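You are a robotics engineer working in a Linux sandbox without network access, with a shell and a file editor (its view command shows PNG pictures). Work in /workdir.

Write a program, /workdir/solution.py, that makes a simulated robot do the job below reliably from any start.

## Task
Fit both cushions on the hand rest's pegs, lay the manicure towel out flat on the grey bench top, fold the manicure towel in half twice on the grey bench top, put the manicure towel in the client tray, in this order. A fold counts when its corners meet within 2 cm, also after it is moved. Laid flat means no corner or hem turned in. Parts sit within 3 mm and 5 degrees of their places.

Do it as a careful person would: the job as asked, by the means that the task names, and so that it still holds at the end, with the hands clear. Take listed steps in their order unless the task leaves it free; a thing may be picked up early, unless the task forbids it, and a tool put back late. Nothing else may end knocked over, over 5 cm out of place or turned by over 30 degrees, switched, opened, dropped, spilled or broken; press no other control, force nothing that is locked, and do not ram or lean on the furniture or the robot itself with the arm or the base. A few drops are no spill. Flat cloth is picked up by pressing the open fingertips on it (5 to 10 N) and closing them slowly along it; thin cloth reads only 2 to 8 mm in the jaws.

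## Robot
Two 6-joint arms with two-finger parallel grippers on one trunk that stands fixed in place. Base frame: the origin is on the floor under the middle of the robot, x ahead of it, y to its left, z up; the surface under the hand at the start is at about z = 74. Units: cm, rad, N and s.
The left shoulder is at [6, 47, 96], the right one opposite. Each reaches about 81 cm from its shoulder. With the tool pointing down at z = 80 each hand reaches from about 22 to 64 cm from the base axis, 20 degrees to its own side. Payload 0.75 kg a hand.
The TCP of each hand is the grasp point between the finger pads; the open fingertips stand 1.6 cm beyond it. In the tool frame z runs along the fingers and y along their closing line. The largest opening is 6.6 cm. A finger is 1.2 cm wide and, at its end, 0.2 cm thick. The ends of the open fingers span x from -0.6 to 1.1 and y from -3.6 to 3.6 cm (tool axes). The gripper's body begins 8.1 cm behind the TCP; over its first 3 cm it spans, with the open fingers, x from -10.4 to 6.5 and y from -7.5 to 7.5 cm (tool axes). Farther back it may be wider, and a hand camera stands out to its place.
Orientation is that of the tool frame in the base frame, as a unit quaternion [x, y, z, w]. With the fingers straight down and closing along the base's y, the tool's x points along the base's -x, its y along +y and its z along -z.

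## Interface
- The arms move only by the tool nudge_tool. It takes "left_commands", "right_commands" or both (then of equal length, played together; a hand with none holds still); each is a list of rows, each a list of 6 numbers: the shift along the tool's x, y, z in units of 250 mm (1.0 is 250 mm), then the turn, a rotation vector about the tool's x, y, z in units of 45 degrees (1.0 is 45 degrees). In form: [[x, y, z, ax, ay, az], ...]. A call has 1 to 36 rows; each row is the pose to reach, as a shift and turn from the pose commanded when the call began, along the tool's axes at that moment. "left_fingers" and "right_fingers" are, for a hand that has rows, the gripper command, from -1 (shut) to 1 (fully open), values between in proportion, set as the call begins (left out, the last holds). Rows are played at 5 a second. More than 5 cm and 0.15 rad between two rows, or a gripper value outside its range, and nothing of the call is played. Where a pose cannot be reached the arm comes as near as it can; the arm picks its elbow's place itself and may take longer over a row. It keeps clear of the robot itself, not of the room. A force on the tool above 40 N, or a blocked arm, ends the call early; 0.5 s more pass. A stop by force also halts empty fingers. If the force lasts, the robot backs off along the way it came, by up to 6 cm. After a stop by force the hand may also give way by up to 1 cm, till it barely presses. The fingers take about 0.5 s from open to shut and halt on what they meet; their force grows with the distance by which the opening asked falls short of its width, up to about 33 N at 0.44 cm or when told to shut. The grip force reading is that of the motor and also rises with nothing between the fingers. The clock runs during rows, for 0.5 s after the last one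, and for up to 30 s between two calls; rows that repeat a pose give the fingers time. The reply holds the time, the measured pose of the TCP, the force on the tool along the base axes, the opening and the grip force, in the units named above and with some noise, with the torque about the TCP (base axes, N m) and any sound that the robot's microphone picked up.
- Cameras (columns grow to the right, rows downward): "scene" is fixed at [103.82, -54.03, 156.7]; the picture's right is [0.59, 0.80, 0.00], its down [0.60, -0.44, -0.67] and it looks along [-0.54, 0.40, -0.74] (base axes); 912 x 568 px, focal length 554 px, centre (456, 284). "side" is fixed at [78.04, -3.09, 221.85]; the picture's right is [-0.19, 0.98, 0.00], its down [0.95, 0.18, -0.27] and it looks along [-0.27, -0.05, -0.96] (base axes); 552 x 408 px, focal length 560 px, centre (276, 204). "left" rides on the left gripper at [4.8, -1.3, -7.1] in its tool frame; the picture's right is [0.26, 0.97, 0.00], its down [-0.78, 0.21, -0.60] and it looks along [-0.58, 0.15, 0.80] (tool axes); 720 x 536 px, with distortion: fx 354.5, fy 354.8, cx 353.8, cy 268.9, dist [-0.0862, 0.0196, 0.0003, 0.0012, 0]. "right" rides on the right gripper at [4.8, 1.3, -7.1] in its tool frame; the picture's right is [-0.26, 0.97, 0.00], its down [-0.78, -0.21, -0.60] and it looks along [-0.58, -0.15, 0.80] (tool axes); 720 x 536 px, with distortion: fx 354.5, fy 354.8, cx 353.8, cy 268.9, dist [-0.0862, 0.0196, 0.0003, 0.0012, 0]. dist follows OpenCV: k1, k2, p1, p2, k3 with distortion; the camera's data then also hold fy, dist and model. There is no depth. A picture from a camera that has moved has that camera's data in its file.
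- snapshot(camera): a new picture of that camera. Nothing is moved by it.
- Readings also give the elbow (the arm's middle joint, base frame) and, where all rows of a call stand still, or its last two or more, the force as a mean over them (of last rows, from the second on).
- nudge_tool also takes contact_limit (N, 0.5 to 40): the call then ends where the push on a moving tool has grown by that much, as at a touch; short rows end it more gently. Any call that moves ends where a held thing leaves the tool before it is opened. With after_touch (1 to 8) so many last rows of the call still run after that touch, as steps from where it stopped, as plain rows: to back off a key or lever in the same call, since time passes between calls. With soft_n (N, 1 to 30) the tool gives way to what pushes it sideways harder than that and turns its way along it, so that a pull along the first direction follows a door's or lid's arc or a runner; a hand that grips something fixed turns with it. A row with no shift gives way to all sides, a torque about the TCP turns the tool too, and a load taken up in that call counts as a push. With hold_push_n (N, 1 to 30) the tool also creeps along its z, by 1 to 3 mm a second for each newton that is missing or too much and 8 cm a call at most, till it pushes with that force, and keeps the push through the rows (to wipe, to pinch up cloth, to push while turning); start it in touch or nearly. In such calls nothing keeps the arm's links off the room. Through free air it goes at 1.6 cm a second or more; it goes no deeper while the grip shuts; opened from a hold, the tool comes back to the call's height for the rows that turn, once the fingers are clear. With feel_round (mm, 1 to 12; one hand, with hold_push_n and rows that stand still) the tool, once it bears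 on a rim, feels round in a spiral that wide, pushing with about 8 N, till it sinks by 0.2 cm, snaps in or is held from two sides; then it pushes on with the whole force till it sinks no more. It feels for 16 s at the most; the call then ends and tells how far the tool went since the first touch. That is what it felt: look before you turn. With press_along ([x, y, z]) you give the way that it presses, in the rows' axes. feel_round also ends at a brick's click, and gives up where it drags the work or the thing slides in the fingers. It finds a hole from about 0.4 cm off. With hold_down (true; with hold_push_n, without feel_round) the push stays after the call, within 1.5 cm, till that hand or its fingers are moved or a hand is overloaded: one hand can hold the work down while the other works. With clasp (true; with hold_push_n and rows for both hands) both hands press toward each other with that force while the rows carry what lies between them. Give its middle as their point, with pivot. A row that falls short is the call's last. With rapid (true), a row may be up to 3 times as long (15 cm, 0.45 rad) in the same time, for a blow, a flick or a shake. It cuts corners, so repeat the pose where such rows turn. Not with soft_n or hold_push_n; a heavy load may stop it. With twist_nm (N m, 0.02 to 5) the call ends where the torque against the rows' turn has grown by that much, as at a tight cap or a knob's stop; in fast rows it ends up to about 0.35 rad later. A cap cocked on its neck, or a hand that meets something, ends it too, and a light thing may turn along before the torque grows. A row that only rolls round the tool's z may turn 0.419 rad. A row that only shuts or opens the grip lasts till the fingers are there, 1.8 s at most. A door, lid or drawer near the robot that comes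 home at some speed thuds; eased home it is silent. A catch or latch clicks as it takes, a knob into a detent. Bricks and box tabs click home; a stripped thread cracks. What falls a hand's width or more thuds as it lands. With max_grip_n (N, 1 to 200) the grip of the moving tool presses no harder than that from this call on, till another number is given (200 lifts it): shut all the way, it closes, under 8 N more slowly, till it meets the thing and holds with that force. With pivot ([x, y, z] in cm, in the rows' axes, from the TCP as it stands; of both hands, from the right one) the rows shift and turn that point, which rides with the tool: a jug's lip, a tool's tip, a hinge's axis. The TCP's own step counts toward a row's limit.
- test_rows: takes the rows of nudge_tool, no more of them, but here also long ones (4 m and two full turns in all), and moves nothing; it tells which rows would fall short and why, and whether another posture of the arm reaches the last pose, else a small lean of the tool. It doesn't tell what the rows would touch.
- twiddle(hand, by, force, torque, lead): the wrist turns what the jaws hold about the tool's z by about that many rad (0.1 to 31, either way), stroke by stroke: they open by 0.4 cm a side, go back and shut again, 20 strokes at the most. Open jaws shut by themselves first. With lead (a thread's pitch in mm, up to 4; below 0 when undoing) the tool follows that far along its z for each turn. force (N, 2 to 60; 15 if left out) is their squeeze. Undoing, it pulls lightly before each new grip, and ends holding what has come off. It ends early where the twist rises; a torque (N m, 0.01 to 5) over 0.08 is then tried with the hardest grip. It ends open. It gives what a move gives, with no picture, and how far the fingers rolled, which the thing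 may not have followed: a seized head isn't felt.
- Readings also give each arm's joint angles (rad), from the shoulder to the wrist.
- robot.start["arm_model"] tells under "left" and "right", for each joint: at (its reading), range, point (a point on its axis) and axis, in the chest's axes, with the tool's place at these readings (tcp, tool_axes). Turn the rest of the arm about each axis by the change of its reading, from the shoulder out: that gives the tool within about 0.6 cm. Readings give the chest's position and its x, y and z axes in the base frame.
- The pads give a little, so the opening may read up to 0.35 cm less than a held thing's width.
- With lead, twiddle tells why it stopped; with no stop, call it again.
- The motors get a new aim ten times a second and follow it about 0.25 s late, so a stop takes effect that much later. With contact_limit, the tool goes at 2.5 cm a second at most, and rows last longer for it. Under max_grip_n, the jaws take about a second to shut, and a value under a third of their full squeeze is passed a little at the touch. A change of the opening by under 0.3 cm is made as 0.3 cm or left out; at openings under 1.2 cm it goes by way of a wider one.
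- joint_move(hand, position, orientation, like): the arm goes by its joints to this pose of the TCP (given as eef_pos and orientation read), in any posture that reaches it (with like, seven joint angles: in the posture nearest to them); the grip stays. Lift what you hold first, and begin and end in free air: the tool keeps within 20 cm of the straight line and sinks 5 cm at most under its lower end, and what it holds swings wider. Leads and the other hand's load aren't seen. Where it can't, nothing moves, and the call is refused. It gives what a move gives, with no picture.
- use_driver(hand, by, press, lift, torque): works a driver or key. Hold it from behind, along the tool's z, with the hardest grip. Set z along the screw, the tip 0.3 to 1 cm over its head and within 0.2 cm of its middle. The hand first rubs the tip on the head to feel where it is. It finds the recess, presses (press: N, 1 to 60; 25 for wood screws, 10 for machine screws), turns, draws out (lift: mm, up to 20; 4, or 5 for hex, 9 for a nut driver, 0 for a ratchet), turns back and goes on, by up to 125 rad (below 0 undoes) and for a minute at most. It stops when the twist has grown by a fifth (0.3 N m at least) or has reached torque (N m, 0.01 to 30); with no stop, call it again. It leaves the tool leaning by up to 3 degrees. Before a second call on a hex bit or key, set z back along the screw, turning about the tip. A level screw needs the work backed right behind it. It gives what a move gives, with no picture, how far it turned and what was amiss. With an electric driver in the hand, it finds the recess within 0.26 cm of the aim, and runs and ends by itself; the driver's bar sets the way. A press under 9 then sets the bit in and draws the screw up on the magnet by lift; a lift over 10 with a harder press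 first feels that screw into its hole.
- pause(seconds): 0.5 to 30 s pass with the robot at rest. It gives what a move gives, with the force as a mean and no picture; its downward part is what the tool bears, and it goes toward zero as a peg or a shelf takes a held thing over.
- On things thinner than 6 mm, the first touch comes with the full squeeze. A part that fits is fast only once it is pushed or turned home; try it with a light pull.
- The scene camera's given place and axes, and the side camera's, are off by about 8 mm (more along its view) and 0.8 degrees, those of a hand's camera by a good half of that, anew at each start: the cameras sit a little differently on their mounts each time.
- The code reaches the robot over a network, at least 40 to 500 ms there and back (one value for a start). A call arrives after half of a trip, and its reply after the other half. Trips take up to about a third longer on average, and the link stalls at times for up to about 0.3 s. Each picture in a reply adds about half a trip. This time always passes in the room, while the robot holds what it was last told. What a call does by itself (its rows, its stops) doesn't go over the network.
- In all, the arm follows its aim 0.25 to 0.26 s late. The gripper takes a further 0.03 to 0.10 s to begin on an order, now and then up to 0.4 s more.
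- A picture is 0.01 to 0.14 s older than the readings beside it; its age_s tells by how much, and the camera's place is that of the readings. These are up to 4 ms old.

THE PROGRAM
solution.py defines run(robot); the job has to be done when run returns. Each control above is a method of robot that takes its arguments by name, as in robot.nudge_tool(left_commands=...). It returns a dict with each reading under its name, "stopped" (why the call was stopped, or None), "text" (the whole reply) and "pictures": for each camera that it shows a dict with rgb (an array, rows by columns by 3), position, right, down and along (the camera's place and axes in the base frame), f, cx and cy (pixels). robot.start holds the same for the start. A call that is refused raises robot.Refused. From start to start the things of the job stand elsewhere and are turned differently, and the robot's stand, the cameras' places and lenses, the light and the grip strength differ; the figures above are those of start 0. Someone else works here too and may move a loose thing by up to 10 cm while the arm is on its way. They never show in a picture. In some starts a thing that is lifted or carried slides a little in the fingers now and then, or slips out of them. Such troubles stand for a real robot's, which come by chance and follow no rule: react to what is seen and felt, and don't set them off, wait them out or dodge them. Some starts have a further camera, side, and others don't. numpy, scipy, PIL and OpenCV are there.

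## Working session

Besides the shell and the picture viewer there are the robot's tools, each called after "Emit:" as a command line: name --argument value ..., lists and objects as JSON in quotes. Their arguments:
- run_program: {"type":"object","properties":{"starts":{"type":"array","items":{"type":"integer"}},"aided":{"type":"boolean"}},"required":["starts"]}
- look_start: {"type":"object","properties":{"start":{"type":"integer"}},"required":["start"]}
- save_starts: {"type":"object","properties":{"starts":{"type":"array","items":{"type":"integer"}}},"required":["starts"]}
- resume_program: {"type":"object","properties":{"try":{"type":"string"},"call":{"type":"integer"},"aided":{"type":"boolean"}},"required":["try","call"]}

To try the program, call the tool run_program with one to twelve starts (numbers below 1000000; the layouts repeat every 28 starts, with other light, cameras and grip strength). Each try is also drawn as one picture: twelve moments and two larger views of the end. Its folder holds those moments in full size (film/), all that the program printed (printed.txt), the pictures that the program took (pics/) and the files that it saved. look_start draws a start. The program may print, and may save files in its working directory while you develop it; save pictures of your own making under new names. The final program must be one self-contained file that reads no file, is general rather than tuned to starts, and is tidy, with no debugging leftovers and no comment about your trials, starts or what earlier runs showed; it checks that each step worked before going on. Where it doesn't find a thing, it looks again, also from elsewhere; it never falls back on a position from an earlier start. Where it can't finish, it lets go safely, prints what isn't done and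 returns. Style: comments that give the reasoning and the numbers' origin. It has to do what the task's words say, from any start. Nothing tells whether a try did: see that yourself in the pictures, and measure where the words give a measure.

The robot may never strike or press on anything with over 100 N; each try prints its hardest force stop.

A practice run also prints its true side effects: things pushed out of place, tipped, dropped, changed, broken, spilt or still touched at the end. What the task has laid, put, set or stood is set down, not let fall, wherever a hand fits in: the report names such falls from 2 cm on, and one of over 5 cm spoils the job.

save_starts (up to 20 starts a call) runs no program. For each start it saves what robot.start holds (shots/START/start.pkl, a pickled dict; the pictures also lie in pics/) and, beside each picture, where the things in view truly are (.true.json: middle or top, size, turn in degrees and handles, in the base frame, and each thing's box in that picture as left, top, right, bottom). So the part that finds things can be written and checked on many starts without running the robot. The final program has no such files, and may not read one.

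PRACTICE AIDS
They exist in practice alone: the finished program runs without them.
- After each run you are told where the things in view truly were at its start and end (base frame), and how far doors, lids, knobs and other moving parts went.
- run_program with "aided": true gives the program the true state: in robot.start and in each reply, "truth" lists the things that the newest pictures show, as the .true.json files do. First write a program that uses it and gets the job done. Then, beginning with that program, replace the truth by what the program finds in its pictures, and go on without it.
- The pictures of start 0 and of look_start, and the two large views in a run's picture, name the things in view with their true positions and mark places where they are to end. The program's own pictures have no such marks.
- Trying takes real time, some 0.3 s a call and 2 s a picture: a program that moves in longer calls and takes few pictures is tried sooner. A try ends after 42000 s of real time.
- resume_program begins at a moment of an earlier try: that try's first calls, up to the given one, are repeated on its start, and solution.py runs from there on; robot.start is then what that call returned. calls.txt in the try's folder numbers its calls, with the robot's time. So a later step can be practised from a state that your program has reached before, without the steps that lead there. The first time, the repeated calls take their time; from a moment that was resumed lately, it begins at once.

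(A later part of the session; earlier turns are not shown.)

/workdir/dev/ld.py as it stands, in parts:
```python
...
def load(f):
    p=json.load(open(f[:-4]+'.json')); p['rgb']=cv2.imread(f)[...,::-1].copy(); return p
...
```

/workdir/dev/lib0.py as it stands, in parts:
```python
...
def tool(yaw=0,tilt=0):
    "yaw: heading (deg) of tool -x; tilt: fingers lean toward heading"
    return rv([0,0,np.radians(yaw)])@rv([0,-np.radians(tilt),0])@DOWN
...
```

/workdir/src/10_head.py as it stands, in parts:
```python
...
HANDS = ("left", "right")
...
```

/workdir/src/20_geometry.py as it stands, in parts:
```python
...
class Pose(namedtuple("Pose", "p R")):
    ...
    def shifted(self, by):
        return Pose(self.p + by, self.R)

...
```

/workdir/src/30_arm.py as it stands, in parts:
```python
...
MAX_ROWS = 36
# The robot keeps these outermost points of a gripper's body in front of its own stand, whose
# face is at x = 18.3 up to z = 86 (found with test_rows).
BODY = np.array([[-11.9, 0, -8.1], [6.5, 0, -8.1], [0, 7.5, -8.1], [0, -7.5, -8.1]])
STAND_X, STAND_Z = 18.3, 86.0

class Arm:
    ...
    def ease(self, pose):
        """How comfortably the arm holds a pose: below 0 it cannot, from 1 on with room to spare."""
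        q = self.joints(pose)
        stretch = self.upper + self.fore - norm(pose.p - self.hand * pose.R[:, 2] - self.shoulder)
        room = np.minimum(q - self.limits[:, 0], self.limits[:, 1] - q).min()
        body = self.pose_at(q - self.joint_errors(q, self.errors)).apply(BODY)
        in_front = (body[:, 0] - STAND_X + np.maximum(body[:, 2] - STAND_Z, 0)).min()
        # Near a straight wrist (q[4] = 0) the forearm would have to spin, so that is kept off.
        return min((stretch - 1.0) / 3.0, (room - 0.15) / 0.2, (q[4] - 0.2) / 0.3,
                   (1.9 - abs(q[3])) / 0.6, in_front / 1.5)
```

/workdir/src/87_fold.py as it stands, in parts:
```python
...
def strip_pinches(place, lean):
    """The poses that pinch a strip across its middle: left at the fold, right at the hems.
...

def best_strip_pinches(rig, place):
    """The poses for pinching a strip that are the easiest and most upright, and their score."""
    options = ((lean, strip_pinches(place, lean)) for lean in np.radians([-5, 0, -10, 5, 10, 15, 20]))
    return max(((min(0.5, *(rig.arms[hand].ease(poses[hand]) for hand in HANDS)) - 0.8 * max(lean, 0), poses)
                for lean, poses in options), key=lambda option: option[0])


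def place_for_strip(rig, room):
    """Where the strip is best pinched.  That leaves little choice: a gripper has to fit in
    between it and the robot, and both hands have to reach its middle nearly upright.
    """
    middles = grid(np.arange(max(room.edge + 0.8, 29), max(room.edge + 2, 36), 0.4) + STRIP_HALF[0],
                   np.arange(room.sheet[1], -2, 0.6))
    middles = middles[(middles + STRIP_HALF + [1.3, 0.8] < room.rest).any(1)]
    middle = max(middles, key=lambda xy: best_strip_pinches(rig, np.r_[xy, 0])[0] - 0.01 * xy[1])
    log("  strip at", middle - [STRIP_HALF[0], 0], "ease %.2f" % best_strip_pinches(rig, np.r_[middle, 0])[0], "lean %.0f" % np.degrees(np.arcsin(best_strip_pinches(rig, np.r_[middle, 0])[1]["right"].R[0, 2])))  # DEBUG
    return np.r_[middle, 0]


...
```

```bash
cd /workdir && cut -c1-700 runs/088_start64/log.txt; python3 - <<'EOF'
import pickle,glob
s=set()
for f in glob.glob('/workdir/runs/088_start64/t_*.pkl'):
    for t in pickle.load(open(f,'rb')):
        import re
        s.add(re.sub(r'[-\d.]+','#',t))
for t in s: print(t[:400]); print('--')
EOF
grep -a -A10 "checkpoint strip" runs/086_start64/log.txt | cut -c1-200;  grep -a -A10 "checkpoint strip" runs/086_start56/log.txt | cut -c1-200; grep -a "strip at" runs/086*/log.txt
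```

```text
every row is in reach
every row is in reach
-4 0.5 0 0 ........................ xxxxxxxxxx......xxxxxxxx
-4 0.5 -10 0 ........................ xxxxxxxxxxxxx..........x
-4 0.5 -20 0 xxxxxxxxxxxxxxx......... xxxxxxxxxxxxxxx.........
-4 0.5 -25 0 ..........xxxxxx........ xxxxxxxxxxxxxxxx........
-4 0.5 -30 0 ...............xx....... xxxxxxxxxxxxxxxx........
-8 0.5 -25 0 .......xxxxxxxxx........ xxxxxxxxxxxxxxxxxxxxxxxx
0 0.5 -25 0 xxxx......xxxxxx........ xxxxxxxxxxxxxxxx........
-4 1.6 -25 0 xxxxxxxxxxxxxxxx........ xxxxxxxxxxxxxxxx........
-4 4 -25 0 ........................ xxxxxxxxxxxxxxxx........
-4 8 -25 0 ........................ xxxxxxxxxxxxxxxx........
-14.5 1 -7 -33 xxxxxxxxx............... xxxxxxxxxxxx........xxxx
-14.5 1 -7 -20 ........................ xxxxxxxxxxxxxxxxxxxxxxxx
-6 9 -7 0 ........................ xx................xxxxxx
left hand would fall short: row #, # (row #: the arm would meet the robot's body; short by # cm and # rad; no clear posture reaches the last pose from here)
--
left hand would fall short: row #, # (row #: joint # at its end (# is at the shoulder); short by # cm and # rad; no clear posture reaches the last pose from here; it does with the tool turned by [#, #, #] rad about the base axes)
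--
left hand would fall short: row #, # (row #: the arm would meet the robot's body; short by # cm and # rad; no clear posture reaches the last pose from here; it does with the tool turned by [#, #, #] rad about the base axes)
--
every row is in reach
--
left hand would fall short: row # (row #: joint # at its end (# is at the shoulder); short by # cm and # rad; another posture of the arm reaches the last pose)
--
left hand would fall short: row # (row #: the arm would meet the robot's body; short by # cm and # rad; no clear posture reaches the last pose from here; it does with the tool turned by [#, #, #] rad about the base axes)
--
== checkpoint strip call 451
  ease 0.25 [np.float64(0.45516332231668244), np.float64(0.5152129558851943)]
  press left [0.26 0.34 0.81] level -0.4 roll -0.2 head -179 lean 25
  press right [ 0.1  -0.    0.62] level -0.3 roll -0.1 head 1 lean 15
  hover 0.35
  shut ('left', 'right') [0.0, 0.31]
  pinched n487 t715 w3432 jaws 0.00 0.31 | (49.2 -20.1 0.6) (46.8 14.5 0.1) (46.8 14.6 0.8) (48.5 -19.2 1.4) open 0.48 top 2.9 D 1.39 0.71 34.69 33.85 34.78 33.77
OVER the fingers do not get hold of the once folded towel
over n488 t715 w3434 jaws 0.00 0.31 | (49.2 -20.1 0.6) (46.8 14.5 0.1) (46.8 14.6 0.8) (48.5 -19.2 1.4) open 0.48 top 2.9 D 1.39 0.71 34.69 33.85 34.78 33.77
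Traceback (most recent call last):
  File "solution.py", line 2342, in do_towel
== checkpoint strip call 453
  ease 0.22 [np.float64(0.4954732458950109), np.float64(0.5789645161158881)]
  press left [ 0.17 -0.29  0.74] level 0.5 roll 0.6 head -181 lean 30
  press right [-0.03  0.08  0.47] level 0.3 roll 0.3 head -1 lean 20
  hover 0.43
  shut ('left', 'right') [0.32, 0.48]
  pinched n480 t699 w3214 jaws 0.32 0.48 | (48.2 -22.0 0.1) (46.3 14.0 0.7) (46.3 13.9 1.3) (48.3 -21.5 0.2) open 0.47 top 2.5 D 0.52 0.61 36.06 35.47 35.97 35.56
  hanging n484 t707 w3278 jaws 0.32 0.48 | (46.6 -4.0 5.4) (45.9 -1.2 5.8) (46.2 0.0 6.3) (46.2 -4.4 6.4) open 0.07 top 25.5 D 1.15 1.33 2.91 4.40 4.12 3.27
  lay start n488 t713 w3335 jaws 0.32 0.45 | (46.7 12.6 1.2) (45.1 14.8 1.5) (46.5 16.5 2.9) (46.5 12.2 1.8) open 0.06 top 21.0 D 0.75 2.61 2.74 4.44 4.26 2.97
  laid n491 t718 w3387 jaws 0.29 0.45 | (43.6 3.7 0.4) (42.2 4.4 0.8) (44.3 4.0 1.2) (44.2 2.3 0.1) open 0.25 top 2.6 D 1.55 2.17 1.62 2.03 1.10 2.98
  patch [38.6  -5.36] 0.7 [14.1 19.8] 595 [-0.88 -0.47 -0.03  0.33  0.5 ] flaw 0.74
runs/086_start56/log.txt:  strip at [34.3  -3.58] ease 0.20 lean 20
runs/086_start60/log.txt:  strip at [33.4  -4.03] ease 0.25 lean 15
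runs/086_start64/log.txt:  strip at [33.4  -3.87] ease 0.26 lean 15
```

```bash
cd /workdir && sed -n 450,470p runs/086_start64/calls.txt | cut -c1-260; python3 - <<'EOF'
import pickle,glob
for t in pickle.load(open('/workdir/runs/088_start64/t_-4_0.5_-25_0.pkl','rb')): print(t[:150])
EOF
ls runs/086_start64 | head -30
```

```text
450 671.9 s snapshot
451 672.1 s snapshot
452 677.2 s nudge_tool
453 678.1 s nudge_tool
454 679.0 s nudge_tool
455 679.8 s nudge_tool
456 680.6 s nudge_tool
457 681.4 s nudge_tool
458 682.2 s nudge_tool
459 682.9 s nudge_tool
460 683.7 s nudge_tool
461 684.5 s nudge_tool
462 685.3 s nudge_tool
463 686.1 s nudge_tool
464 688.3 s nudge_tool
465 689.3 s nudge_tool
466 690.1 s nudge_tool
467 690.9 s nudge_tool
468 691.6 s nudge_tool
469 692.5 s nudge_tool
470 693.4 s nudge_tool
left hand would fall short: row 1, 2 (row 1: the arm would meet the robot's body; short by 0.4 cm and 0.0 rad; no clear posture reaches the last pose 
left hand would fall short: row 1, 2 (row 1: the arm would meet the robot's body; short by 0.4 cm and 0.0 rad; no clear posture reaches the last pose 
left hand would fall short: row 1, 2 (row 1: the arm would meet the robot's body; short by 0.4 cm and 0.0 rad; no clear posture reaches the last pose 
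left hand would fall short: row 1, 2 (row 1: the arm would meet the robot's body; short by 0.4 cm and 0.0 rad; no clear posture reaches the last pose 
left hand would fall short: row 1, 2 (row 1: the arm would meet the robot's body; short by 0.4 cm and 0.0 rad; no clear posture reaches the last pose 
left hand would fall short: row 1, 2 (row 1: the arm would meet the robot's body; short by 0.4 cm and 0.0 rad; no clear posture reaches the last pose 
left hand would fall short: row 1, 2 (row 1: the arm would meet the robot's body; short by 0.4 cm and 0.0 rad; no clear posture reaches the last pose 
left hand would fall short: row 1, 2 (row 1: the arm would meet the robot's body; short by 0.4 cm and 0.0 rad; no clear posture reaches the last pose 
left hand would fall short: row 1, 2 (row 1: the arm would meet the robot's body; short by 0.4 cm and 0.0 rad; no clear posture reaches the last pose 
left hand would fall short: row 1, 2 (row 1: the arm would meet the robot's body; short by 0.4 cm and 0.0 rad; no clear posture reaches the last pose 
left hand would fall short: row 2 (row 2: the arm would meet the robot's body; short by 3.3 cm and 0.0 rad; no clear posture reaches the last pose fro
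left hand would fall short: row 2 (row 2: the arm would meet the robot's body; short by 3.1 cm and 0.0 rad; no clear posture reaches the last pose fro
left hand would fall short: row 2 (row 2: the arm would meet the robot's body; short by 2.7 cm and 0.0 rad; no clear posture reaches the last pose fro
left hand would fall short: row 2 (row 2: the arm would meet the robot's body; short by 2.4 cm and 0.0 rad; no clear posture reaches the last pose fro
left hand would fall short: row 2 (row 2: the arm would meet the robot's body; short by 2.0 cm and 0.0 rad; no clear posture reaches the last pose fro
left hand would fall short: row 2 (row 2: the arm would meet the robot's body; short by 1.6 cm and 0.0 rad; no clear posture reaches the last pose fro
every row is in reach
every row is in reach
every row is in reach
every row is in reach
every row is in reach
every row is in reach
every row is in reach
every row is in reach
calls.txt
cp_M.pkl
cp_cush.pkl
cp_diag.pkl
cp_flat.pkl
cp_rough0.pkl
cp_rough1.pkl
cp_rough2.pkl
cp_rough3.pkl
cp_rough4.pkl
cp_strip.pkl
film
film.png
log.txt
looks.pkl
pics
printed.txt
solution.py
times.txt
```

```bash
cd /workdir && python3 - <<'EOF'
import pickle,glob,re
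print(' '*22,' '.join('%4.1f'%(26+0.5*i) for i in range(24)))
for f in sorted(glob.glob('/workdir/runs/088_start64/t_*.pkl')):
    o=[]
    for t in pickle.load(open(f,'rb')):
        if 'every row' in t: o.append('   .')
        else:
            m=re.search(r'short by ([\d.]+)',t); o.append(('B' if 'body' in t else 'J')+('1' if 'row 1' in t else '2')+'%2.0f'%(min(9.9,float(m.group(1)))*10))
    print('%-22s'%f.split('/')[-1][2:-4],' '.join(o))
EOF
cat dev/mock2.py | head -70
```

```text
                       26.0 26.5 27.0 27.5 28.0 28.5 29.0 29.5 30.0 30.5 31.0 31.5 32.0 32.5 33.0 33.5 34.0 34.5 35.0 35.5 36.0 36.5 37.0 37.5
-14.5_1_-7_-20            .    .    .    .    .    .    .    .    .    .    .    .    .    .    .    .    . J1 7 J112 J112 J112 J113 J112 J113
-14.5_1_-7_-33         B213 B213 B213 B213 B212 B212 B212 B2 8 B2 4    .    .    .    .    .    .    .    .    .    .    .    .    .    .    .
-4_0.5_-10_0              .    .    .    .    .    .    .    .    .    .    .    .    .    .    .    .    .    .    .    .    .    .    .    .
-4_0.5_-20_0           B223 B223 B223 B223 B223 B223 B223 B223 B223 B223 B220 B216 B212 B2 8 B2 4    .    .    .    .    .    .    .    .    .
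-4_0.5_-25_0           B1 4 B1 4 B1 4 B1 4 B1 4 B1 4 B1 4 B1 4 B1 4 B1 4 B233 B231 B227 B224 B220 B216    .    .    .    .    .    .    .    .
-4_0.5_-30_0           B116 B116 B116 B116 B115 B115 B115 B115 B115 B114 B113 B110 B1 8 B1 5 B1 4 B232 B217    .    .    .    .    .    .    .
-4_0.5_0_0                .    .    .    .    .    .    .    .    .    .    .    .    .    .    .    .    .    .    .    .    .    .    .    .
-4_1.6_-25_0           B225 B225 B224 B224 B224 B224 B224 B224 B224 B224 B224 B221 B219 B214 B210 B2 8    .    .    .    .    .    .    .    .
-4_4_-25_0                .    .    .    .    .    .    .    .    .    .    .    .    .    .    .    .    .    .    .    .    .    .    .    .
-4_8_-25_0                .    .    .    .    .    .    .    .    .    .    .    .    .    .    .    .    .    .    .    .    .    .    .    .
-6_9_-7_0                 .    .    .    .    .    .    .    .    .    .    .    .    .    .    .    .    .    .    .    .    .    .    .    .
-8_0.5_-25_0           B1 5 B1 5 B1 5 B1 5 B1 4 B1 4 B1 4 B236 B236 B236 B234 B230 B227 B225 B220 B216    .    .    .    .    .    .    .    .
0_0.5_-25_0            B236 B236 B236 B236 B1 4 B1 4 B1 4 B1 4 B1 4 B1 4 B234 B231 B228 B224 B221 B216    .    .    .    .    .    .    .    .
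# scripted kinematic check of the whole towel pipeline over the layouts
import sys,os,pickle,glob,json,numpy as np,cv2,inspect,time
from scipy.spatial.transform import Rotation as Ro
os.makedirs('/tmp/mock',exist_ok=True); os.chdir('/tmp/mock')
src=''.join(open(f).read() for f in sorted(glob.glob('/workdir/src/[1-9]*.py')))
def one(s,upper,verbose=False,curly=False):
    G={'__name__':'sol'}; exec(compile(src,'solution.py','exec'),G); globals().update({k:v for k,v in G.items() if k[0]!='_'})
    st=pickle.load(open(f'/workdir/shots/{s}/start.pkl','rb')); T={}
    for f in glob.glob(f'/workdir/shots/{s}/pics/*.true.json'):
        for t in json.load(open(f))['things']: T[t['name']]=t
    mid=lambda t:np.array(t.get('centre',t.get('middle'))[:2]); 
    rest=np.r_[mid(T['hand rest']),np.pi/2]; x0=round(rest[0]-25)
    T.setdefault('client tray',dict(centre=[x0+20,rest[1]-34.5-33],yaw=20))
    yk=[k for k in T['client tray'] if 'yaw' in k or 'turn' in k][0]
    S=dict(tray=np.r_[mid(T['client tray']),wrap(np.radians(T['client tray'][yk]),np.pi)],heap=mid(T['manicure towel']),n=0); notes={}
    def note(k,v):
        st_=[f.function for f in inspect.stack(0) if f.filename=='solution.py' and f.function not in('send','play','follow','move','travel','carry','do_towel','spread','<lambda>','<dictcomp>','hold')]
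        k=k+' '+'<'.join(st_[:3]); notes[k]=min(notes.get(k,9),v)
    class M:
        Refused=type('Refused',(Exception,),{})
        def __init__(s):
            s.start=st; s.t=0; s.n=0; s.op={'left':6.6,'right':6.6}; s.arm={h:Arm(h,st) for h in s.op}; s.cmd={h:s.arm[h].read for h in s.op}; s.shut={}
        def reply(s):
            r=dict(time=s.t,stopped=None,text='')
            for h in s.op: r.update({h+'_eef_pos':s.cmd[h].p.tolist(),h+'_orientation':Ro.from_matrix(s.cmd[h].R).as_quat().tolist(),h+'_opening':max(s.op[h],.45),h+'_wrist_force':[0,0,0]})
            return r
        def nudge_tool(s,**a):
            s.n+=1; P={}
            for h in s.op:
                rows=a.get(h+'_commands')
                if rows is None: continue
                assert 1<=len(rows)<=36; r=np.array([[0]*6]+rows,float); k=3 if a.get('rapid') else 1
                assert np.linalg.norm(np.diff(r[:,:3],axis=0),axis=1).max()*25<=5*k,('row shift',h)
                Rs=Ro.from_rotvec(r[:,3:]*np.pi/4); assert (Rs[:-1].inv()*Rs[1:]).magnitude().max()<=.15*k,('row turn',h)
                P[h]=[s.cmd[h]@Pose(x[:3]*25,R.as_matrix()) for x,R in zip(r[1:],Rs[1:])]; n=len(rows)
                if h+'_fingers' in a: s.op[h]=(a[h+'_fingers']+1)*3.3
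                q=np.array([s.arm[h].joints(p) for p in [s.cmd[h]]+P[h]])
                if abs(np.diff(q,axis=0)).max()>.5: note('jump '+h,-abs(np.diff(q,axis=0)).max())
                s.cmd[h]=P[h][-1]
                for p in P[h][::2]+P[h][-1:]:
                    e=s.arm[h].ease(p); pts=p.apply(hand_points(s.op[h])); cross=np.r_[grid([-3,0,3],np.linspace(-7.5,7.5,7),[-8.1]),grid(np.linspace(-10.4,6.5,8),[-3,0,3],[-8.1]),hand_points(s.op[h])[56:]]; c=box_distance(flat_pose(rest).inverse().apply(p.apply(cross)),[8.8,2.6,8.6]).min()
                    if e<-0.05: note('ease '+h,e)
                    if c<.7: note('rest '+h,c)
                    if pts[:,0].max()>x0+56: note('wall '+h,x0+58-pts[:,0].max())
                    if p.p[0]<21.5: note('trunk '+h,p.p[0]-22)
                    if p.apply(cross[:45])[:,2].min()<75: note('bench '+h,p.apply(cross[:45])[:,2].min()-74)
            for i in range(0,n,2):
                a_,b_=(P[h][i] if h in P else s.cmd[h] for h in HANDS)
                if norm(a_.p-b_.p)<30:
                    box=grid(np.linspace(-10.4,6.5,6),np.linspace(-7.5,7.5,5),[-8.1,-12]); d=box_distance((a_.inverse()@b_).apply(box)-[-1.95,0,-12],[8.45,7.5,4]).min()
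                    if d<0.1: note('hands',d)
            s.t+=.2*n+.8; return s.reply()
        def snapshot(s,camera): s.t+=.4; return dict(s.reply(),pictures={camera:None})
    m=M(); rig=Rig(m)
    for h in HANDS: rig.values[h+' joints']*=0
    rig.values['rest']=rest
    class V: camera='scene'
    G['Rig'].look=lambda self,c:(m.snapshot(c),V)[1]
    G.update(log=(print if verbose else lambda *a:print(*a) if 'strip at' in str(a[0]) else 0),tw=lambda *a:0,checkpoint=lambda *a,**k:0,start_over=lambda *a:1/0)
    G['find_bench_edge']=lambda rig:x0
    G['spot_tray']=lambda v:S['tray']; G['measure_tray']=lambda v,p:S['tray'].copy()
    tr=G['tray_route']
    def tray_route(rig,tray,goal,cloth): r=tr(rig,tray,goal,cloth); S['tray']=goal.copy(); return r
    G['tray_route']=tray_route
    def spots(v,mg):
        if inspect.stack(0)[2].function=='pinch_heap' and inspect.stack(0)[1].frame.f_locals['hand']=='right': h=S['heap']; S['heap']=np.array([room.lane,-4]); return h+grid([-4,0,4],[-4,0,4])
        return S['heap']+grid([-4,0,4],[-4,0,4])
    G['towel_spots']=spots
    def edge(v,h=0):
        if inspect.stack(0)[1].function=='dip': S['n']+=1; return np.tile(rig.tips('left')[:2]-[1,16],(30,1))
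```

```bash
cd /workdir && python3 - <<'EOF'
import re
p='src/30_arm.py'; s=open(p).read()
s=s.replace("""# The robot keeps these outermost points of a gripper's body in front of its own stand, whose
# face is at x = 18.3 up to z = 86 (found with test_rows).""","""# The robot keeps these outermost points of a gripper's body off its own stand, whose face is
# at x = 18.6 and whose top at z = 82 (by test_rows).  A command that presses lies beyond the tool.""")
s=s.replace("STAND_X, STAND_Z = 18.3, 86.0","STAND_X, STAND_Z = 19.2, 85.0")
s=s.replace("(1.9 - abs(q[3])) / 0.6, in_front / 1.5)","(1.9 - abs(q[3])) / 0.6, in_front / 0.8)")
open(p,'w').write(s)
EOF
grep -a "strip at" runs/0[78]*/log.txt | cut -c1-100 | tail -30; time python3 dev/mock2.py 0l 4 19l 1 7 14 2>&1 | cut -c1-200
```

```text
runs/078_start0/log.txt:  strip at [34.3  -3.42] ease 0.45
runs/078_start5/log.txt:  strip at [33.65 -2.86] ease 0.51
runs/079_start10/log.txt:  strip at [33. -4.] ease 0.29 lean 15
runs/079_start28/log.txt:  strip at [34.3  -3.84] ease 0.19 lean 20
runs/079_start4/log.txt:  strip at [32.6  -4.54] ease 0.26 lean 10
runs/080_start1/log.txt:  strip at [30.2  -5.97] ease -0.18 lean -10
runs/080_start14/log.txt:  strip at [34.2 -4. ] ease 0.21 lean 20
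runs/080_start43/log.txt:  strip at [33.25 -4.34] ease 0.28 lean 15
runs/080_start47/log.txt:  strip at [31.8 -5.3] ease 0.20 lean 5
runs/080_start7/log.txt:  strip at [31.4  -5.44] ease 0.18 lean 0
runs/086_start56/log.txt:  strip at [34.3  -3.58] ease 0.20 lean 20
runs/086_start60/log.txt:  strip at [33.4  -4.03] ease 0.25 lean 15
runs/086_start64/log.txt:  strip at [33.4  -3.87] ease 0.26 lean 15
  strip at [34.8 -3.5] ease 0.13 lean 20
0 left x0 34 yb -10 ok sim 570 calls 284 cpu 2
     -0.09 ease left bear<rock<press
     0.05 hands settle<press<pinch_strip
     0.06 hands press<pinch_strip<second_fold
     -0.24 ease right lay<second_fold
  strip at [33.  -4.5] ease 0.22 lean 10
4 right x0 29 yb -20 ok sim 603 calls 294 cpu 3
     0.28 rest left lay<shake_out<lay_away
     0.57 rest left release<lay_away<flatten
     -0.02 hands press<pinch_strip<second_fold
     -0.06 ease right release<put_in_tray
  strip at [31.8 -5.3] ease 0.08 lean 0
19 left x0 24 yb -10 ok sim 578 calls 283 cpu 2
     -0.27 ease left bear<press<pinch_strip
     -0.30 ease left bear<rock<press
     0.04 hands press<pinch_strip<second_fold
     -0.13 ease right bear<press<pinch_strip
     -0.18 ease right bear<rock<press
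     -0.14 ease left pinch_strip<second_fold
     -0.06 ease right pinch_strip<second_fold
     -0.06 ease right bear<relieve<hover
     -0.14 ease left shut<pinch_strip<second_fold
     -0.40 ease left lay<second_fold
     -0.24 ease left release<second_fold
  strip at [30.2 -5.5] ease -0.18 lean -10
1 right x0 24 yb -15 ok sim 587 calls 283 cpu 3
     -0.09 ease left settle<press<pinch_strip
     -0.29 ease left press<pinch_strip<second_fold
     -0.55 ease left bear<press<pinch_strip
     -0.57 ease left bear<rock<press
     -0.19 ease right settle<press<pinch_strip
     -0.30 ease right press<pinch_strip<second_fold
     -0.55 ease right bear<press<pinch_strip
     -0.61 ease right bear<rock<press
     -0.38 ease left pinch_strip<second_fold
     -0.46 ease right pinch_strip<second_fold
     -0.46 ease right bear<relieve<hover
     -0.26 ease right hover<pinch_strip<second_fold
     -0.38 ease left shut<pinch_strip<second_fold
     -0.26 ease right shut<pinch_strip<second_fold
     -0.14 ease left lift_fold<second_fold
     -0.18 ease right lift_fold<second_fold
     -0.92 ease left lay<second_fold
     -0.37 ease left release<second_fold
  strip at [31.8 -5.3] ease 0.08 lean 0
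7 right x0 19 yb -10 ok sim 612 calls 296 cpu 2
     -0.27 ease left bear<press<pinch_strip
     -0.30 ease left bear<rock<press
     0.04 hands press<pinch_strip<second_fold
     -0.13 ease right bear<press<pinch_strip
     -0.18 ease right bear<rock<press
     -0.14 ease left pinch_strip<second_fold
     -0.06 ease right pinch_strip<second_fold
     -0.06 ease right bear<relieve<hover
     -0.14 ease left shut<pinch_strip<second_fold
     -0.40 ease left lay<second_fold
     -0.24 ease left release<second_fold
  strip at [33.8 -4. ] ease 0.23 lean 15
14 right x0 14 yb -5 ok sim 543 calls 266 cpu 2
     0.06 rest left lay_sheet<flatten
real	0m16.364s
user	0m16.171s
sys	0m0.216s
```

```bash
cd /workdir && for r in 080_start1 080_start7 080_start47 079_start4; do echo $r; grep -a -A11 "checkpoint strip" runs/$r/log.txt | cut -c1-210; grep -a "out of reach" runs/$r/printed.txt | head -8; done; cat dev/st.py
```

```text
080_start1
== checkpoint strip call 478
  ease -0.50 [np.float64(-0.49683391287685436), np.float64(-0.04575604498731886)]
  press left [ 0.06 -0.05  0.28] level 0.5 roll 0.6 head -179 lean 0
  press right [0.02 0.06 0.58] level 0.6 roll 0.7 head 1 lean 10
  hover 0.35
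  shut ('left', 'right') [0.4, 0.66]
  pinched n509 t872 w4594 jaws 0.40 0.66 | (43.2 -24.1 0.2) (42.6 11.1 0.4) (42.3 11.5 0.1) (42.9 -24.1 0.1) open 0.46 top 2.9 D 0.32 0.58 35.21 35.61 35.61 35.20
  patch [36.69 -5.8 ] 0.8 [13.95 38.04] 1400 [-0.64 -0.43 -0.01  0.48  0.78] flaw 0.76
strip n518 t890 w4706 jaws 6.53 6.60 | (43.6 -24.7 0.2) (42.7 12.4 0.4) (42.4 12.8 0.1) (43.4 -24.8 0.1) open 0.49 top 2.1 D 0.24 0.58 37.11 37.61 37.52 37.21
IGNORED the first fold's corners do not meet
  ease -0.41 [np.float64(-0.41188358391468444), np.float64(-0.14842429562410484)]
  press left [ 0.03 -0.02  0.28] level 0.4 roll 0.1 head -179 lean 0
   [584] left hand out of reach, approached as far as the arm can
   [593] left hand out of reach, approached as far as the arm can
   [594] left hand out of reach, approached as far as the arm can
080_start7
== checkpoint strip call 345
  ease 0.03 [np.float64(0.03438890587365753), np.float64(0.13905383909594463)]
  press left [-0.05 -0.15  0.36] level 0.4 roll 0.3 head -181 lean 5
  press right [-0.06 -0.01  0.51] level 0.7 roll 0.4 head -1 lean 5
  hover 0.39
  shut ('left', 'right') [0.3, 0.33]
  pinched n376 t571 w2825 jaws 0.30 0.33 | (43.1 10.9 1.5) (42.5 -23.3 0.2) (42.9 -22.9 0.1) (43.0 11.6 0.1) open 0.44 top 2.5 D 1.57 0.57 34.23 34.50 33.83 34.90
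  patch [37.97 -5.39] -1.8 [14.06 37.56] 1331 [-1.13 -0.95 -0.07  0.72  1.27] flaw 1.22
strip n385 t591 w2936 jaws 6.59 6.59 | (45.4 11.3 1.5) (43.7 -23.3 0.3) (44.1 -22.9 0.1) (45.3 12.2 0.1) open 0.48 top 2.7 D 1.67 0.60 34.66 35.12 34.25 35.54
IGNORED the first fold's corners do not meet
  ease 0.07 [np.float64(0.07362122771700541), np.float64(0.2886955311259005)]
  press left [ 0.07 -0.07  0.43] level 0.3 roll 0.3 head -182 lean 10
080_start47
== checkpoint strip call 503
  ease 0.02 [np.float64(0.020792153429146226), np.float64(0.3069585250970015)]
  press left [-0.08  0.09  0.59] level 0.3 roll 0.4 head -179 lean 10
  press right [ 0.03 -0.05  0.52] level -0.2 roll -0.2 head 1 lean 0
  hover 0.43
  shut ('left', 'right') [0.36, 0.86]
  pinched n535 t815 w4160 jaws 0.36 0.86 | (42.3 -23.9 0.4) (44.9 10.8 0.6) (44.4 11.9 0.8) (44.5 -23.3 0.1) open 0.46 top 2.5 D 2.30 1.22 34.80 35.21 35.86 34.11
  patch [37.92 -6.03] -1.4 [13.88 39.28] 1448 [-0.2  -0.1  -0.01  0.19  0.36] flaw 0.34
strip n544 t830 w4243 jaws 6.53 6.60 | (42.2 -26.2 0.5) (45.0 12.2 0.6) (44.6 13.4 0.8) (44.3 -25.7 0.1) open 0.51 top 1.6 D 2.20 1.28 38.50 39.11 39.67 37.91
  ease 0.14 [np.float64(0.14052381841806197), np.float64(0.3906150144273719)]
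  press left [-0.03 -0.07  0.59] level 0.5 roll 0.4 head -181 lean 10
  press right [0.04 0.01 0.52] level 0.2 roll 0.4 head -1 lean 0
079_start4
== checkpoint strip call 420
  ease 0.22 [np.float64(0.3748392958992284), np.float64(0.28997326549273184)]
  press left [ 0.04 -0.02  0.37] level 0.5 roll 0.5 head -180 lean 15
  press right [0.07 0.02 0.45] level 0.5 roll 0.8 head -0 lean 5
  hover 0.49
  shut ('left', 'right') [0.39, 0.48]
  pinched n450 t750 w3450 jaws 0.39 0.48 | (45.6 -22.8 0.1) (45.0 13.6 0.1) (44.9 13.4 0.8) (45.8 -22.6 0.2) open 0.47 top 2.4 D 0.30 0.73 36.40 36.02 36.21 36.21
  hanging n454 t758 w3529 jaws 0.33 0.48 | (45.9 -4.9 5.5) (45.7 -2.3 5.5) (46.2 -1.4 6.2) (45.5 -6.9 6.1) open 0.06 top 25.6 D 2.13 1.24 2.61 5.55 3.58 4.64
  lay start n458 t765 w3591 jaws 0.36 0.48 | (45.1 10.7 0.2) (44.4 13.6 0.1) (45.7 14.4 1.4) (44.9 10.5 0.2) open 0.06 top 20.1 D 0.28 2.00 2.98 4.16 3.94 3.14
  laid n461 t771 w3675 jaws 0.33 0.48 | (43.3 2.6 0.2) (42.6 3.8 0.5) (44.0 3.2 0.9) (43.7 1.7 0.2) open 0.26 top 2.6 D 0.98 1.57 1.42 1.68 1.16 2.39
  patch [38.2  -5.71] 3.3 [14.27 19.95] 636 [-0.82 -0.33 -0.01  0.4   0.67] flaw 0.74
packet n469 t790 w3743 jaws 6.60 6.57 | (44.4 3.3 0.2) (43.9 4.6 0.5) (45.2 3.8 0.9) (44.7 2.3 0.2) open 0.27 top 2.2 D 1.04 1.58 1.42 1.73 1.17 2.45
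import sys,glob,pickle,numpy as np
np.set_printoptions(precision=2,suppress=True,linewidth=200)
exec(''.join(open(f).read() for f in sorted(glob.glob('/workdir/src/[1-9]*.py'))))
log=lambda *a:0
st=pickle.load(open('/workdir/shots/1/start.pkl','rb'))
class R: start=st
rig=Rig(R)
for h in HANDS: rig.values[h+' joints']*=0
def parts(arm,pose):
    q = arm.joints(pose)
    stretch = arm.upper + arm.fore - norm(pose.p - arm.hand * pose.R[:, 2] - arm.shoulder)
    room = np.minimum(q - arm.limits[:, 0], arm.limits[:, 1] - q)
    body = pose.apply(BODY)
    in_front = (body[:, 0] - STAND_X + np.maximum(body[:, 2] - STAND_Z, 0)).min()
    return np.array([(stretch - 1.0) / 3.0, (room.min() - 0.15) / 0.2, (q[4] - 0.2) / 0.3,(1.9 - abs(q[3])) / 0.6, in_front / 1.5]),q
if __name__=='__main__':
  x,y=map(float,sys.argv[1:3]); back=float(sys.argv[3])
  place=np.r_[x+6.9,y,0]
  e,P=best_strip_pinches(rig,place)
  for h in HANDS: print(h,*parts(rig.arms[h],P[h]))
  up=strip_pinches(place,np.radians(-3))
  station=fold_stations(rig,up,np.pi/2,11.1+1.3)
  end=place[:2]-[0,back]
  for d,hh in ((27,23.6),(27,19.8),(21.6,18),(16,16),(8.5,8.8),(1,1.5),(0,1)):
    S=station(end+[0,d],hh,np.pi/2,tilt=38)
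    print(d,hh,*[('%s tilt %.0f'%(h[0],np.degrees(np.arcsin(S[h].R[1,2]))),*map(str,parts(rig.arms[h],S[h]))) for h in HANDS[:1]],'r %.0f %.2f'%(np.degrees(np.arcsin(S['right'].R[1,2])),rig.arms['right'].ease(S['right'])))
```

```bash
cd /workdir && python3 - <<'EOF'
p='src/30_arm.py'; s=open(p).read()
s=s.replace("""# The robot keeps these outermost points of a gripper's body off its own stand, whose face is
# at x = 18.6 and whose top at z = 82 (by test_rows).  A command that presses lies beyond the tool.""","""# The robot keeps these outermost points of a gripper's body off its own stand, whose face is
# at x = 18.6 and whose top at z = 81.7 (by test_rows); a command that presses needs more room.""")
s=s.replace("STAND_X, STAND_Z = 19.2, 85.0","STAND_X, STAND_Z = 19.2, 83.0")
s=s.replace("in_front = (body[:, 0] - STAND_X + np.maximum(body[:, 2] - STAND_Z, 0)).min()","off_stand = np.maximum(body[:, 0] - STAND_X, body[:, 2] - STAND_Z).min()")
s=s.replace("in_front / 0.8)","off_stand / 0.8)")
open(p,'w').write(s)
p='src/87_fold.py'; s=open(p).read()
s=s.replace("np.arange(max(room.edge + 0.8, 29), max(room.edge + 2, 36), 0.4)","np.arange(max(room.edge + 0.8, 27), max(room.edge + 2, 36), 0.4)")
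open(p,'w').write(s)
EOF
time python3 dev/mock2.py 0l 4 19l 1 7 14 8 2 15 2>&1 | cut -c1-200
```

```text
  strip at [34.8 -3.5] ease 0.13 lean 20
0 left x0 34 yb -10 ok sim 570 calls 284 cpu 2
     -0.09 ease left bear<rock<press
     0.05 hands settle<press<pinch_strip
     0.06 hands press<pinch_strip<second_fold
     -0.24 ease right lay<second_fold
  strip at [33.  -4.5] ease 0.22 lean 10
4 right x0 29 yb -20 ok sim 603 calls 294 cpu 3
     0.28 rest left lay<shake_out<lay_away
     0.57 rest left release<lay_away<flatten
     -0.02 hands press<pinch_strip<second_fold
     -0.06 ease right release<put_in_tray
  strip at [27.  -4.7] ease 0.23 lean -10
19 left x0 24 yb -10 ok sim 577 calls 283 cpu 2
     -1.00 ease left press<pinch_strip<second_fold
     -1.00 ease left bear<press<pinch_strip
     -1.00 ease left bear<rock<press
     -0.09 ease right bear<press<pinch_strip
     -0.13 ease right bear<rock<press
     -0.99 ease left pinch_strip<second_fold
     -0.99 ease left shut<pinch_strip<second_fold
     -0.55 ease left lay<second_fold
     -0.55 ease left release<second_fold
  strip at [27.  -4.9] ease 0.26 lean -10
1 right x0 24 yb -15 ok sim 588 calls 283 cpu 2
     -1.00 ease left press<pinch_strip<second_fold
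     -1.00 ease left bear<press<pinch_strip
     -1.01 ease left bear<rock<press
     -0.05 ease right bear<press<pinch_strip
     -0.09 ease right bear<rock<press
     -1.00 ease left pinch_strip<second_fold
     -1.00 ease left shut<pinch_strip<second_fold
     -0.60 ease left lay<second_fold
     -0.60 ease left release<second_fold
  strip at [27.  -5.3] ease 0.22 lean -10
7 right x0 19 yb -10 ok sim 612 calls 296 cpu 2
     -1.02 ease left press<pinch_strip<second_fold
     -1.02 ease left bear<press<pinch_strip
     -1.03 ease left bear<rock<press
     -1.02 ease left pinch_strip<second_fold
     -1.02 ease left shut<pinch_strip<second_fold
     -0.74 ease left lay<second_fold
     -0.74 ease left release<second_fold
  strip at [33.8 -4. ] ease 0.23 lean 15
14 right x0 14 yb -5 ok sim 545 calls 268 cpu 2
     0.06 rest left lay_sheet<flatten
  strip at [33.4 -4. ] ease 0.23 lean 15
8 right x0 24 yb -5 ok sim 547 calls 268 cpu 2
  strip at [33.4 -4.1] ease 0.23 lean 15
2 right x0 29 yb -10 ok sim 570 calls 273 cpu 2
  strip at [33.  -4.3] ease 0.25 lean 10
15 right x0 29 yb -15 ok sim 598 calls 294 cpu 2
     -0.01 hands press<pinch_strip<second_fold
real	0m22.745s
user	0m22.670s
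sys	0m0.255s
```

```bash
cd /workdir && cp old/src_086/30_arm.py src/30_arm.py && python3 - <<'EOF'
p='src/87_fold.py'; s=open(p).read()
s=s.replace("np.arange(max(room.edge + 0.8, 27), max(room.edge + 2, 36), 0.4)","np.arange(max(room.edge + 0.8, 29), max(room.edge + 2, 36), 0.4)")
old=s[s.index("def best_strip_pinches"):s.index("def place_for_strip")]
new='''def best_strip_pinches(rig, place):
    """The poses for pinching a strip that are the easiest and most upright, and their score."""
    options = []
    for lean in np.radians([-5, 0, -10, 5, 10, 15, 20]):
        poses = strip_pinches(place, lean)
        # A command that presses lies about 1 cm nearer to the robot's stand than the tool.
        eases = [rig.arms[hand].ease(poses[hand].shifted([x, 0, 0])) for hand in HANDS for x in (0, -1)]
        options.append((min(0.4, *eases) - 0.8 * max(lean, 0), poses))
    return max(options, key=lambda option: option[0])


'''
s=s.replace(old,new)
open(p,'w').write(s)
EOF
diff old/src_086/30_arm.py src/30_arm.py; time python3 dev/mock2.py 0l 4 19l 1 7 14 8 2 15 2>&1 | cut -c1-200
```

```text
  strip at [34.8 -3.5] ease 0.12 lean 20
0 left x0 34 yb -10 ok sim 570 calls 284 cpu 2
     -0.09 ease left bear<rock<press
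     0.05 hands settle<press<pinch_strip
     0.06 hands press<pinch_strip<second_fold
     -0.24 ease right lay<second_fold
  strip at [33.4 -4.5] ease 0.19 lean 10
4 right x0 29 yb -20 ok sim 603 calls 294 cpu 3
     0.28 rest left lay<shake_out<lay_away
     0.57 rest left release<lay_away<flatten
     -0.01 hands press<pinch_strip<second_fold
  strip at [32.6 -5.3] ease 0.07 lean 5
19 left x0 24 yb -10 ok sim 577 calls 283 cpu 3
     -0.10 hands press<pinch_strip<second_fold
  strip at [30.2 -5.5] ease -0.18 lean -10
1 right x0 24 yb -15 ok sim 587 calls 283 cpu 3
     -0.09 ease left settle<press<pinch_strip
     -0.29 ease left press<pinch_strip<second_fold
     -0.55 ease left bear<press<pinch_strip
     -0.57 ease left bear<rock<press
     -0.19 ease right settle<press<pinch_strip
     -0.30 ease right press<pinch_strip<second_fold
     -0.55 ease right bear<press<pinch_strip
     -0.61 ease right bear<rock<press
     -0.38 ease left pinch_strip<second_fold
     -0.46 ease right pinch_strip<second_fold
     -0.46 ease right bear<relieve<hover
     -0.26 ease right hover<pinch_strip<second_fold
     -0.38 ease left shut<pinch_strip<second_fold
     -0.26 ease right shut<pinch_strip<second_fold
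     -0.14 ease left lift_fold<second_fold
     -0.18 ease right lift_fold<second_fold
  strip at [32.6 -5.3] ease 0.07 lean 5
7 right x0 19 yb -10 ok sim 611 calls 296 cpu 3
     -0.10 hands press<pinch_strip<second_fold
  strip at [33.8 -4. ] ease 0.19 lean 15
14 right x0 14 yb -5 ok sim 545 calls 268 cpu 2
     0.06 rest left lay_sheet<flatten
  strip at [33.8 -4. ] ease 0.19 lean 15
8 right x0 24 yb -5 ok sim 547 calls 268 cpu 2
  strip at [33.8 -4.1] ease 0.19 lean 15
2 right x0 29 yb -10 ok sim 570 calls 273 cpu 3
  strip at [33.4 -4.3] ease 0.19 lean 10
15 right x0 29 yb -15 ok sim 598 calls 294 cpu 3
     -0.01 hands press<pinch_strip<second_fold
real	0m25.608s
user	0m25.412s
sys	0m0.275s
```

```bash
cd /workdir; for d in runs/087_start*; do echo -n "$d "; grep -a "^end" $d/log.txt | cut -c1-24 | tr '\n' ' '; stat -c '%y' $d/film.png | cut -c12-19; done; grep -a -c IGNORED runs/08[0-6]*/log.txt | grep -v ":0"; grep -a -B2 IGNORED runs/086*/log.txt | cut -c1-200
```

```text
runs/087_start57 end n153 t212 w673 jaws  00:00:00
runs/087_start58 end n173 t256 w740 jaws  00:00:00
runs/087_start63 end n169 t264 w784 jaws  00:00:00
runs/087_start70 end n150 t248 w717 jaws  00:00:00
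runs/087_start71 end n155 t237 w659 jaws  00:00:00
runs/087_start72 end n223 t265 w804 jaws  00:00:00
runs/087_start73 end n147 t230 w708 jaws  00:00:00
runs/087_start74 end n143 t205 w591 jaws  00:00:00
runs/087_start75 end n147 t195 w567 jaws  00:00:00
runs/087_start76 end n133 t176 w567 jaws  00:00:00
runs/087_start77 end n175 t263 w778 jaws  00:00:00
runs/087_start78 end n132 t192 w551 jaws  00:00:00
runs/080_start1/log.txt:2
runs/080_start14/log.txt:3
runs/080_start43/log.txt:2
runs/080_start7/log.txt:1
runs/086_start56/log.txt:2
runs/086_start56/log.txt-  patch [ 38.71 -10.09] 1.5 [14.15 20.54] 622 [-0.39 -0.21 -0.    0.24  0.43] flaw 0.43
runs/086_start56/log.txt-packet est 2.54 n511 t754 w3476 jaws 6.59 6.53 | (44.4 0.0 0.4) (43.1 0.5 1.1) (45.1 -0.3 1.3) (44.8 -1.4 0.1) open 0.26 top 2.0 D 1.49 2.16 1.56 1.66 1.18 2.74
runs/086_start56/log.txt:IGNORED the folded towel's corners do not meet
--
runs/086_start56/log.txt-  patch [ 50.72 -48.19] 22.1 [14.27 20.14] 625 [-0.51 -0.31  0.    0.49  0.65] flaw 0.59
runs/086_start56/log.txt-packet est 2.49 n528 t782 w3545 jaws 6.59 6.56 | (52.8 -36.6 1.1) (51.7 -36.7 1.4) (53.9 -37.1 1.7) (52.5 -36.8 0.6) open 0.27 top 2.5 D 0.62 2.26 1.14 1.81 1.35 1.14
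runs/086_start56/log.txt:IGNORED the folded towel's corners do not meet
```

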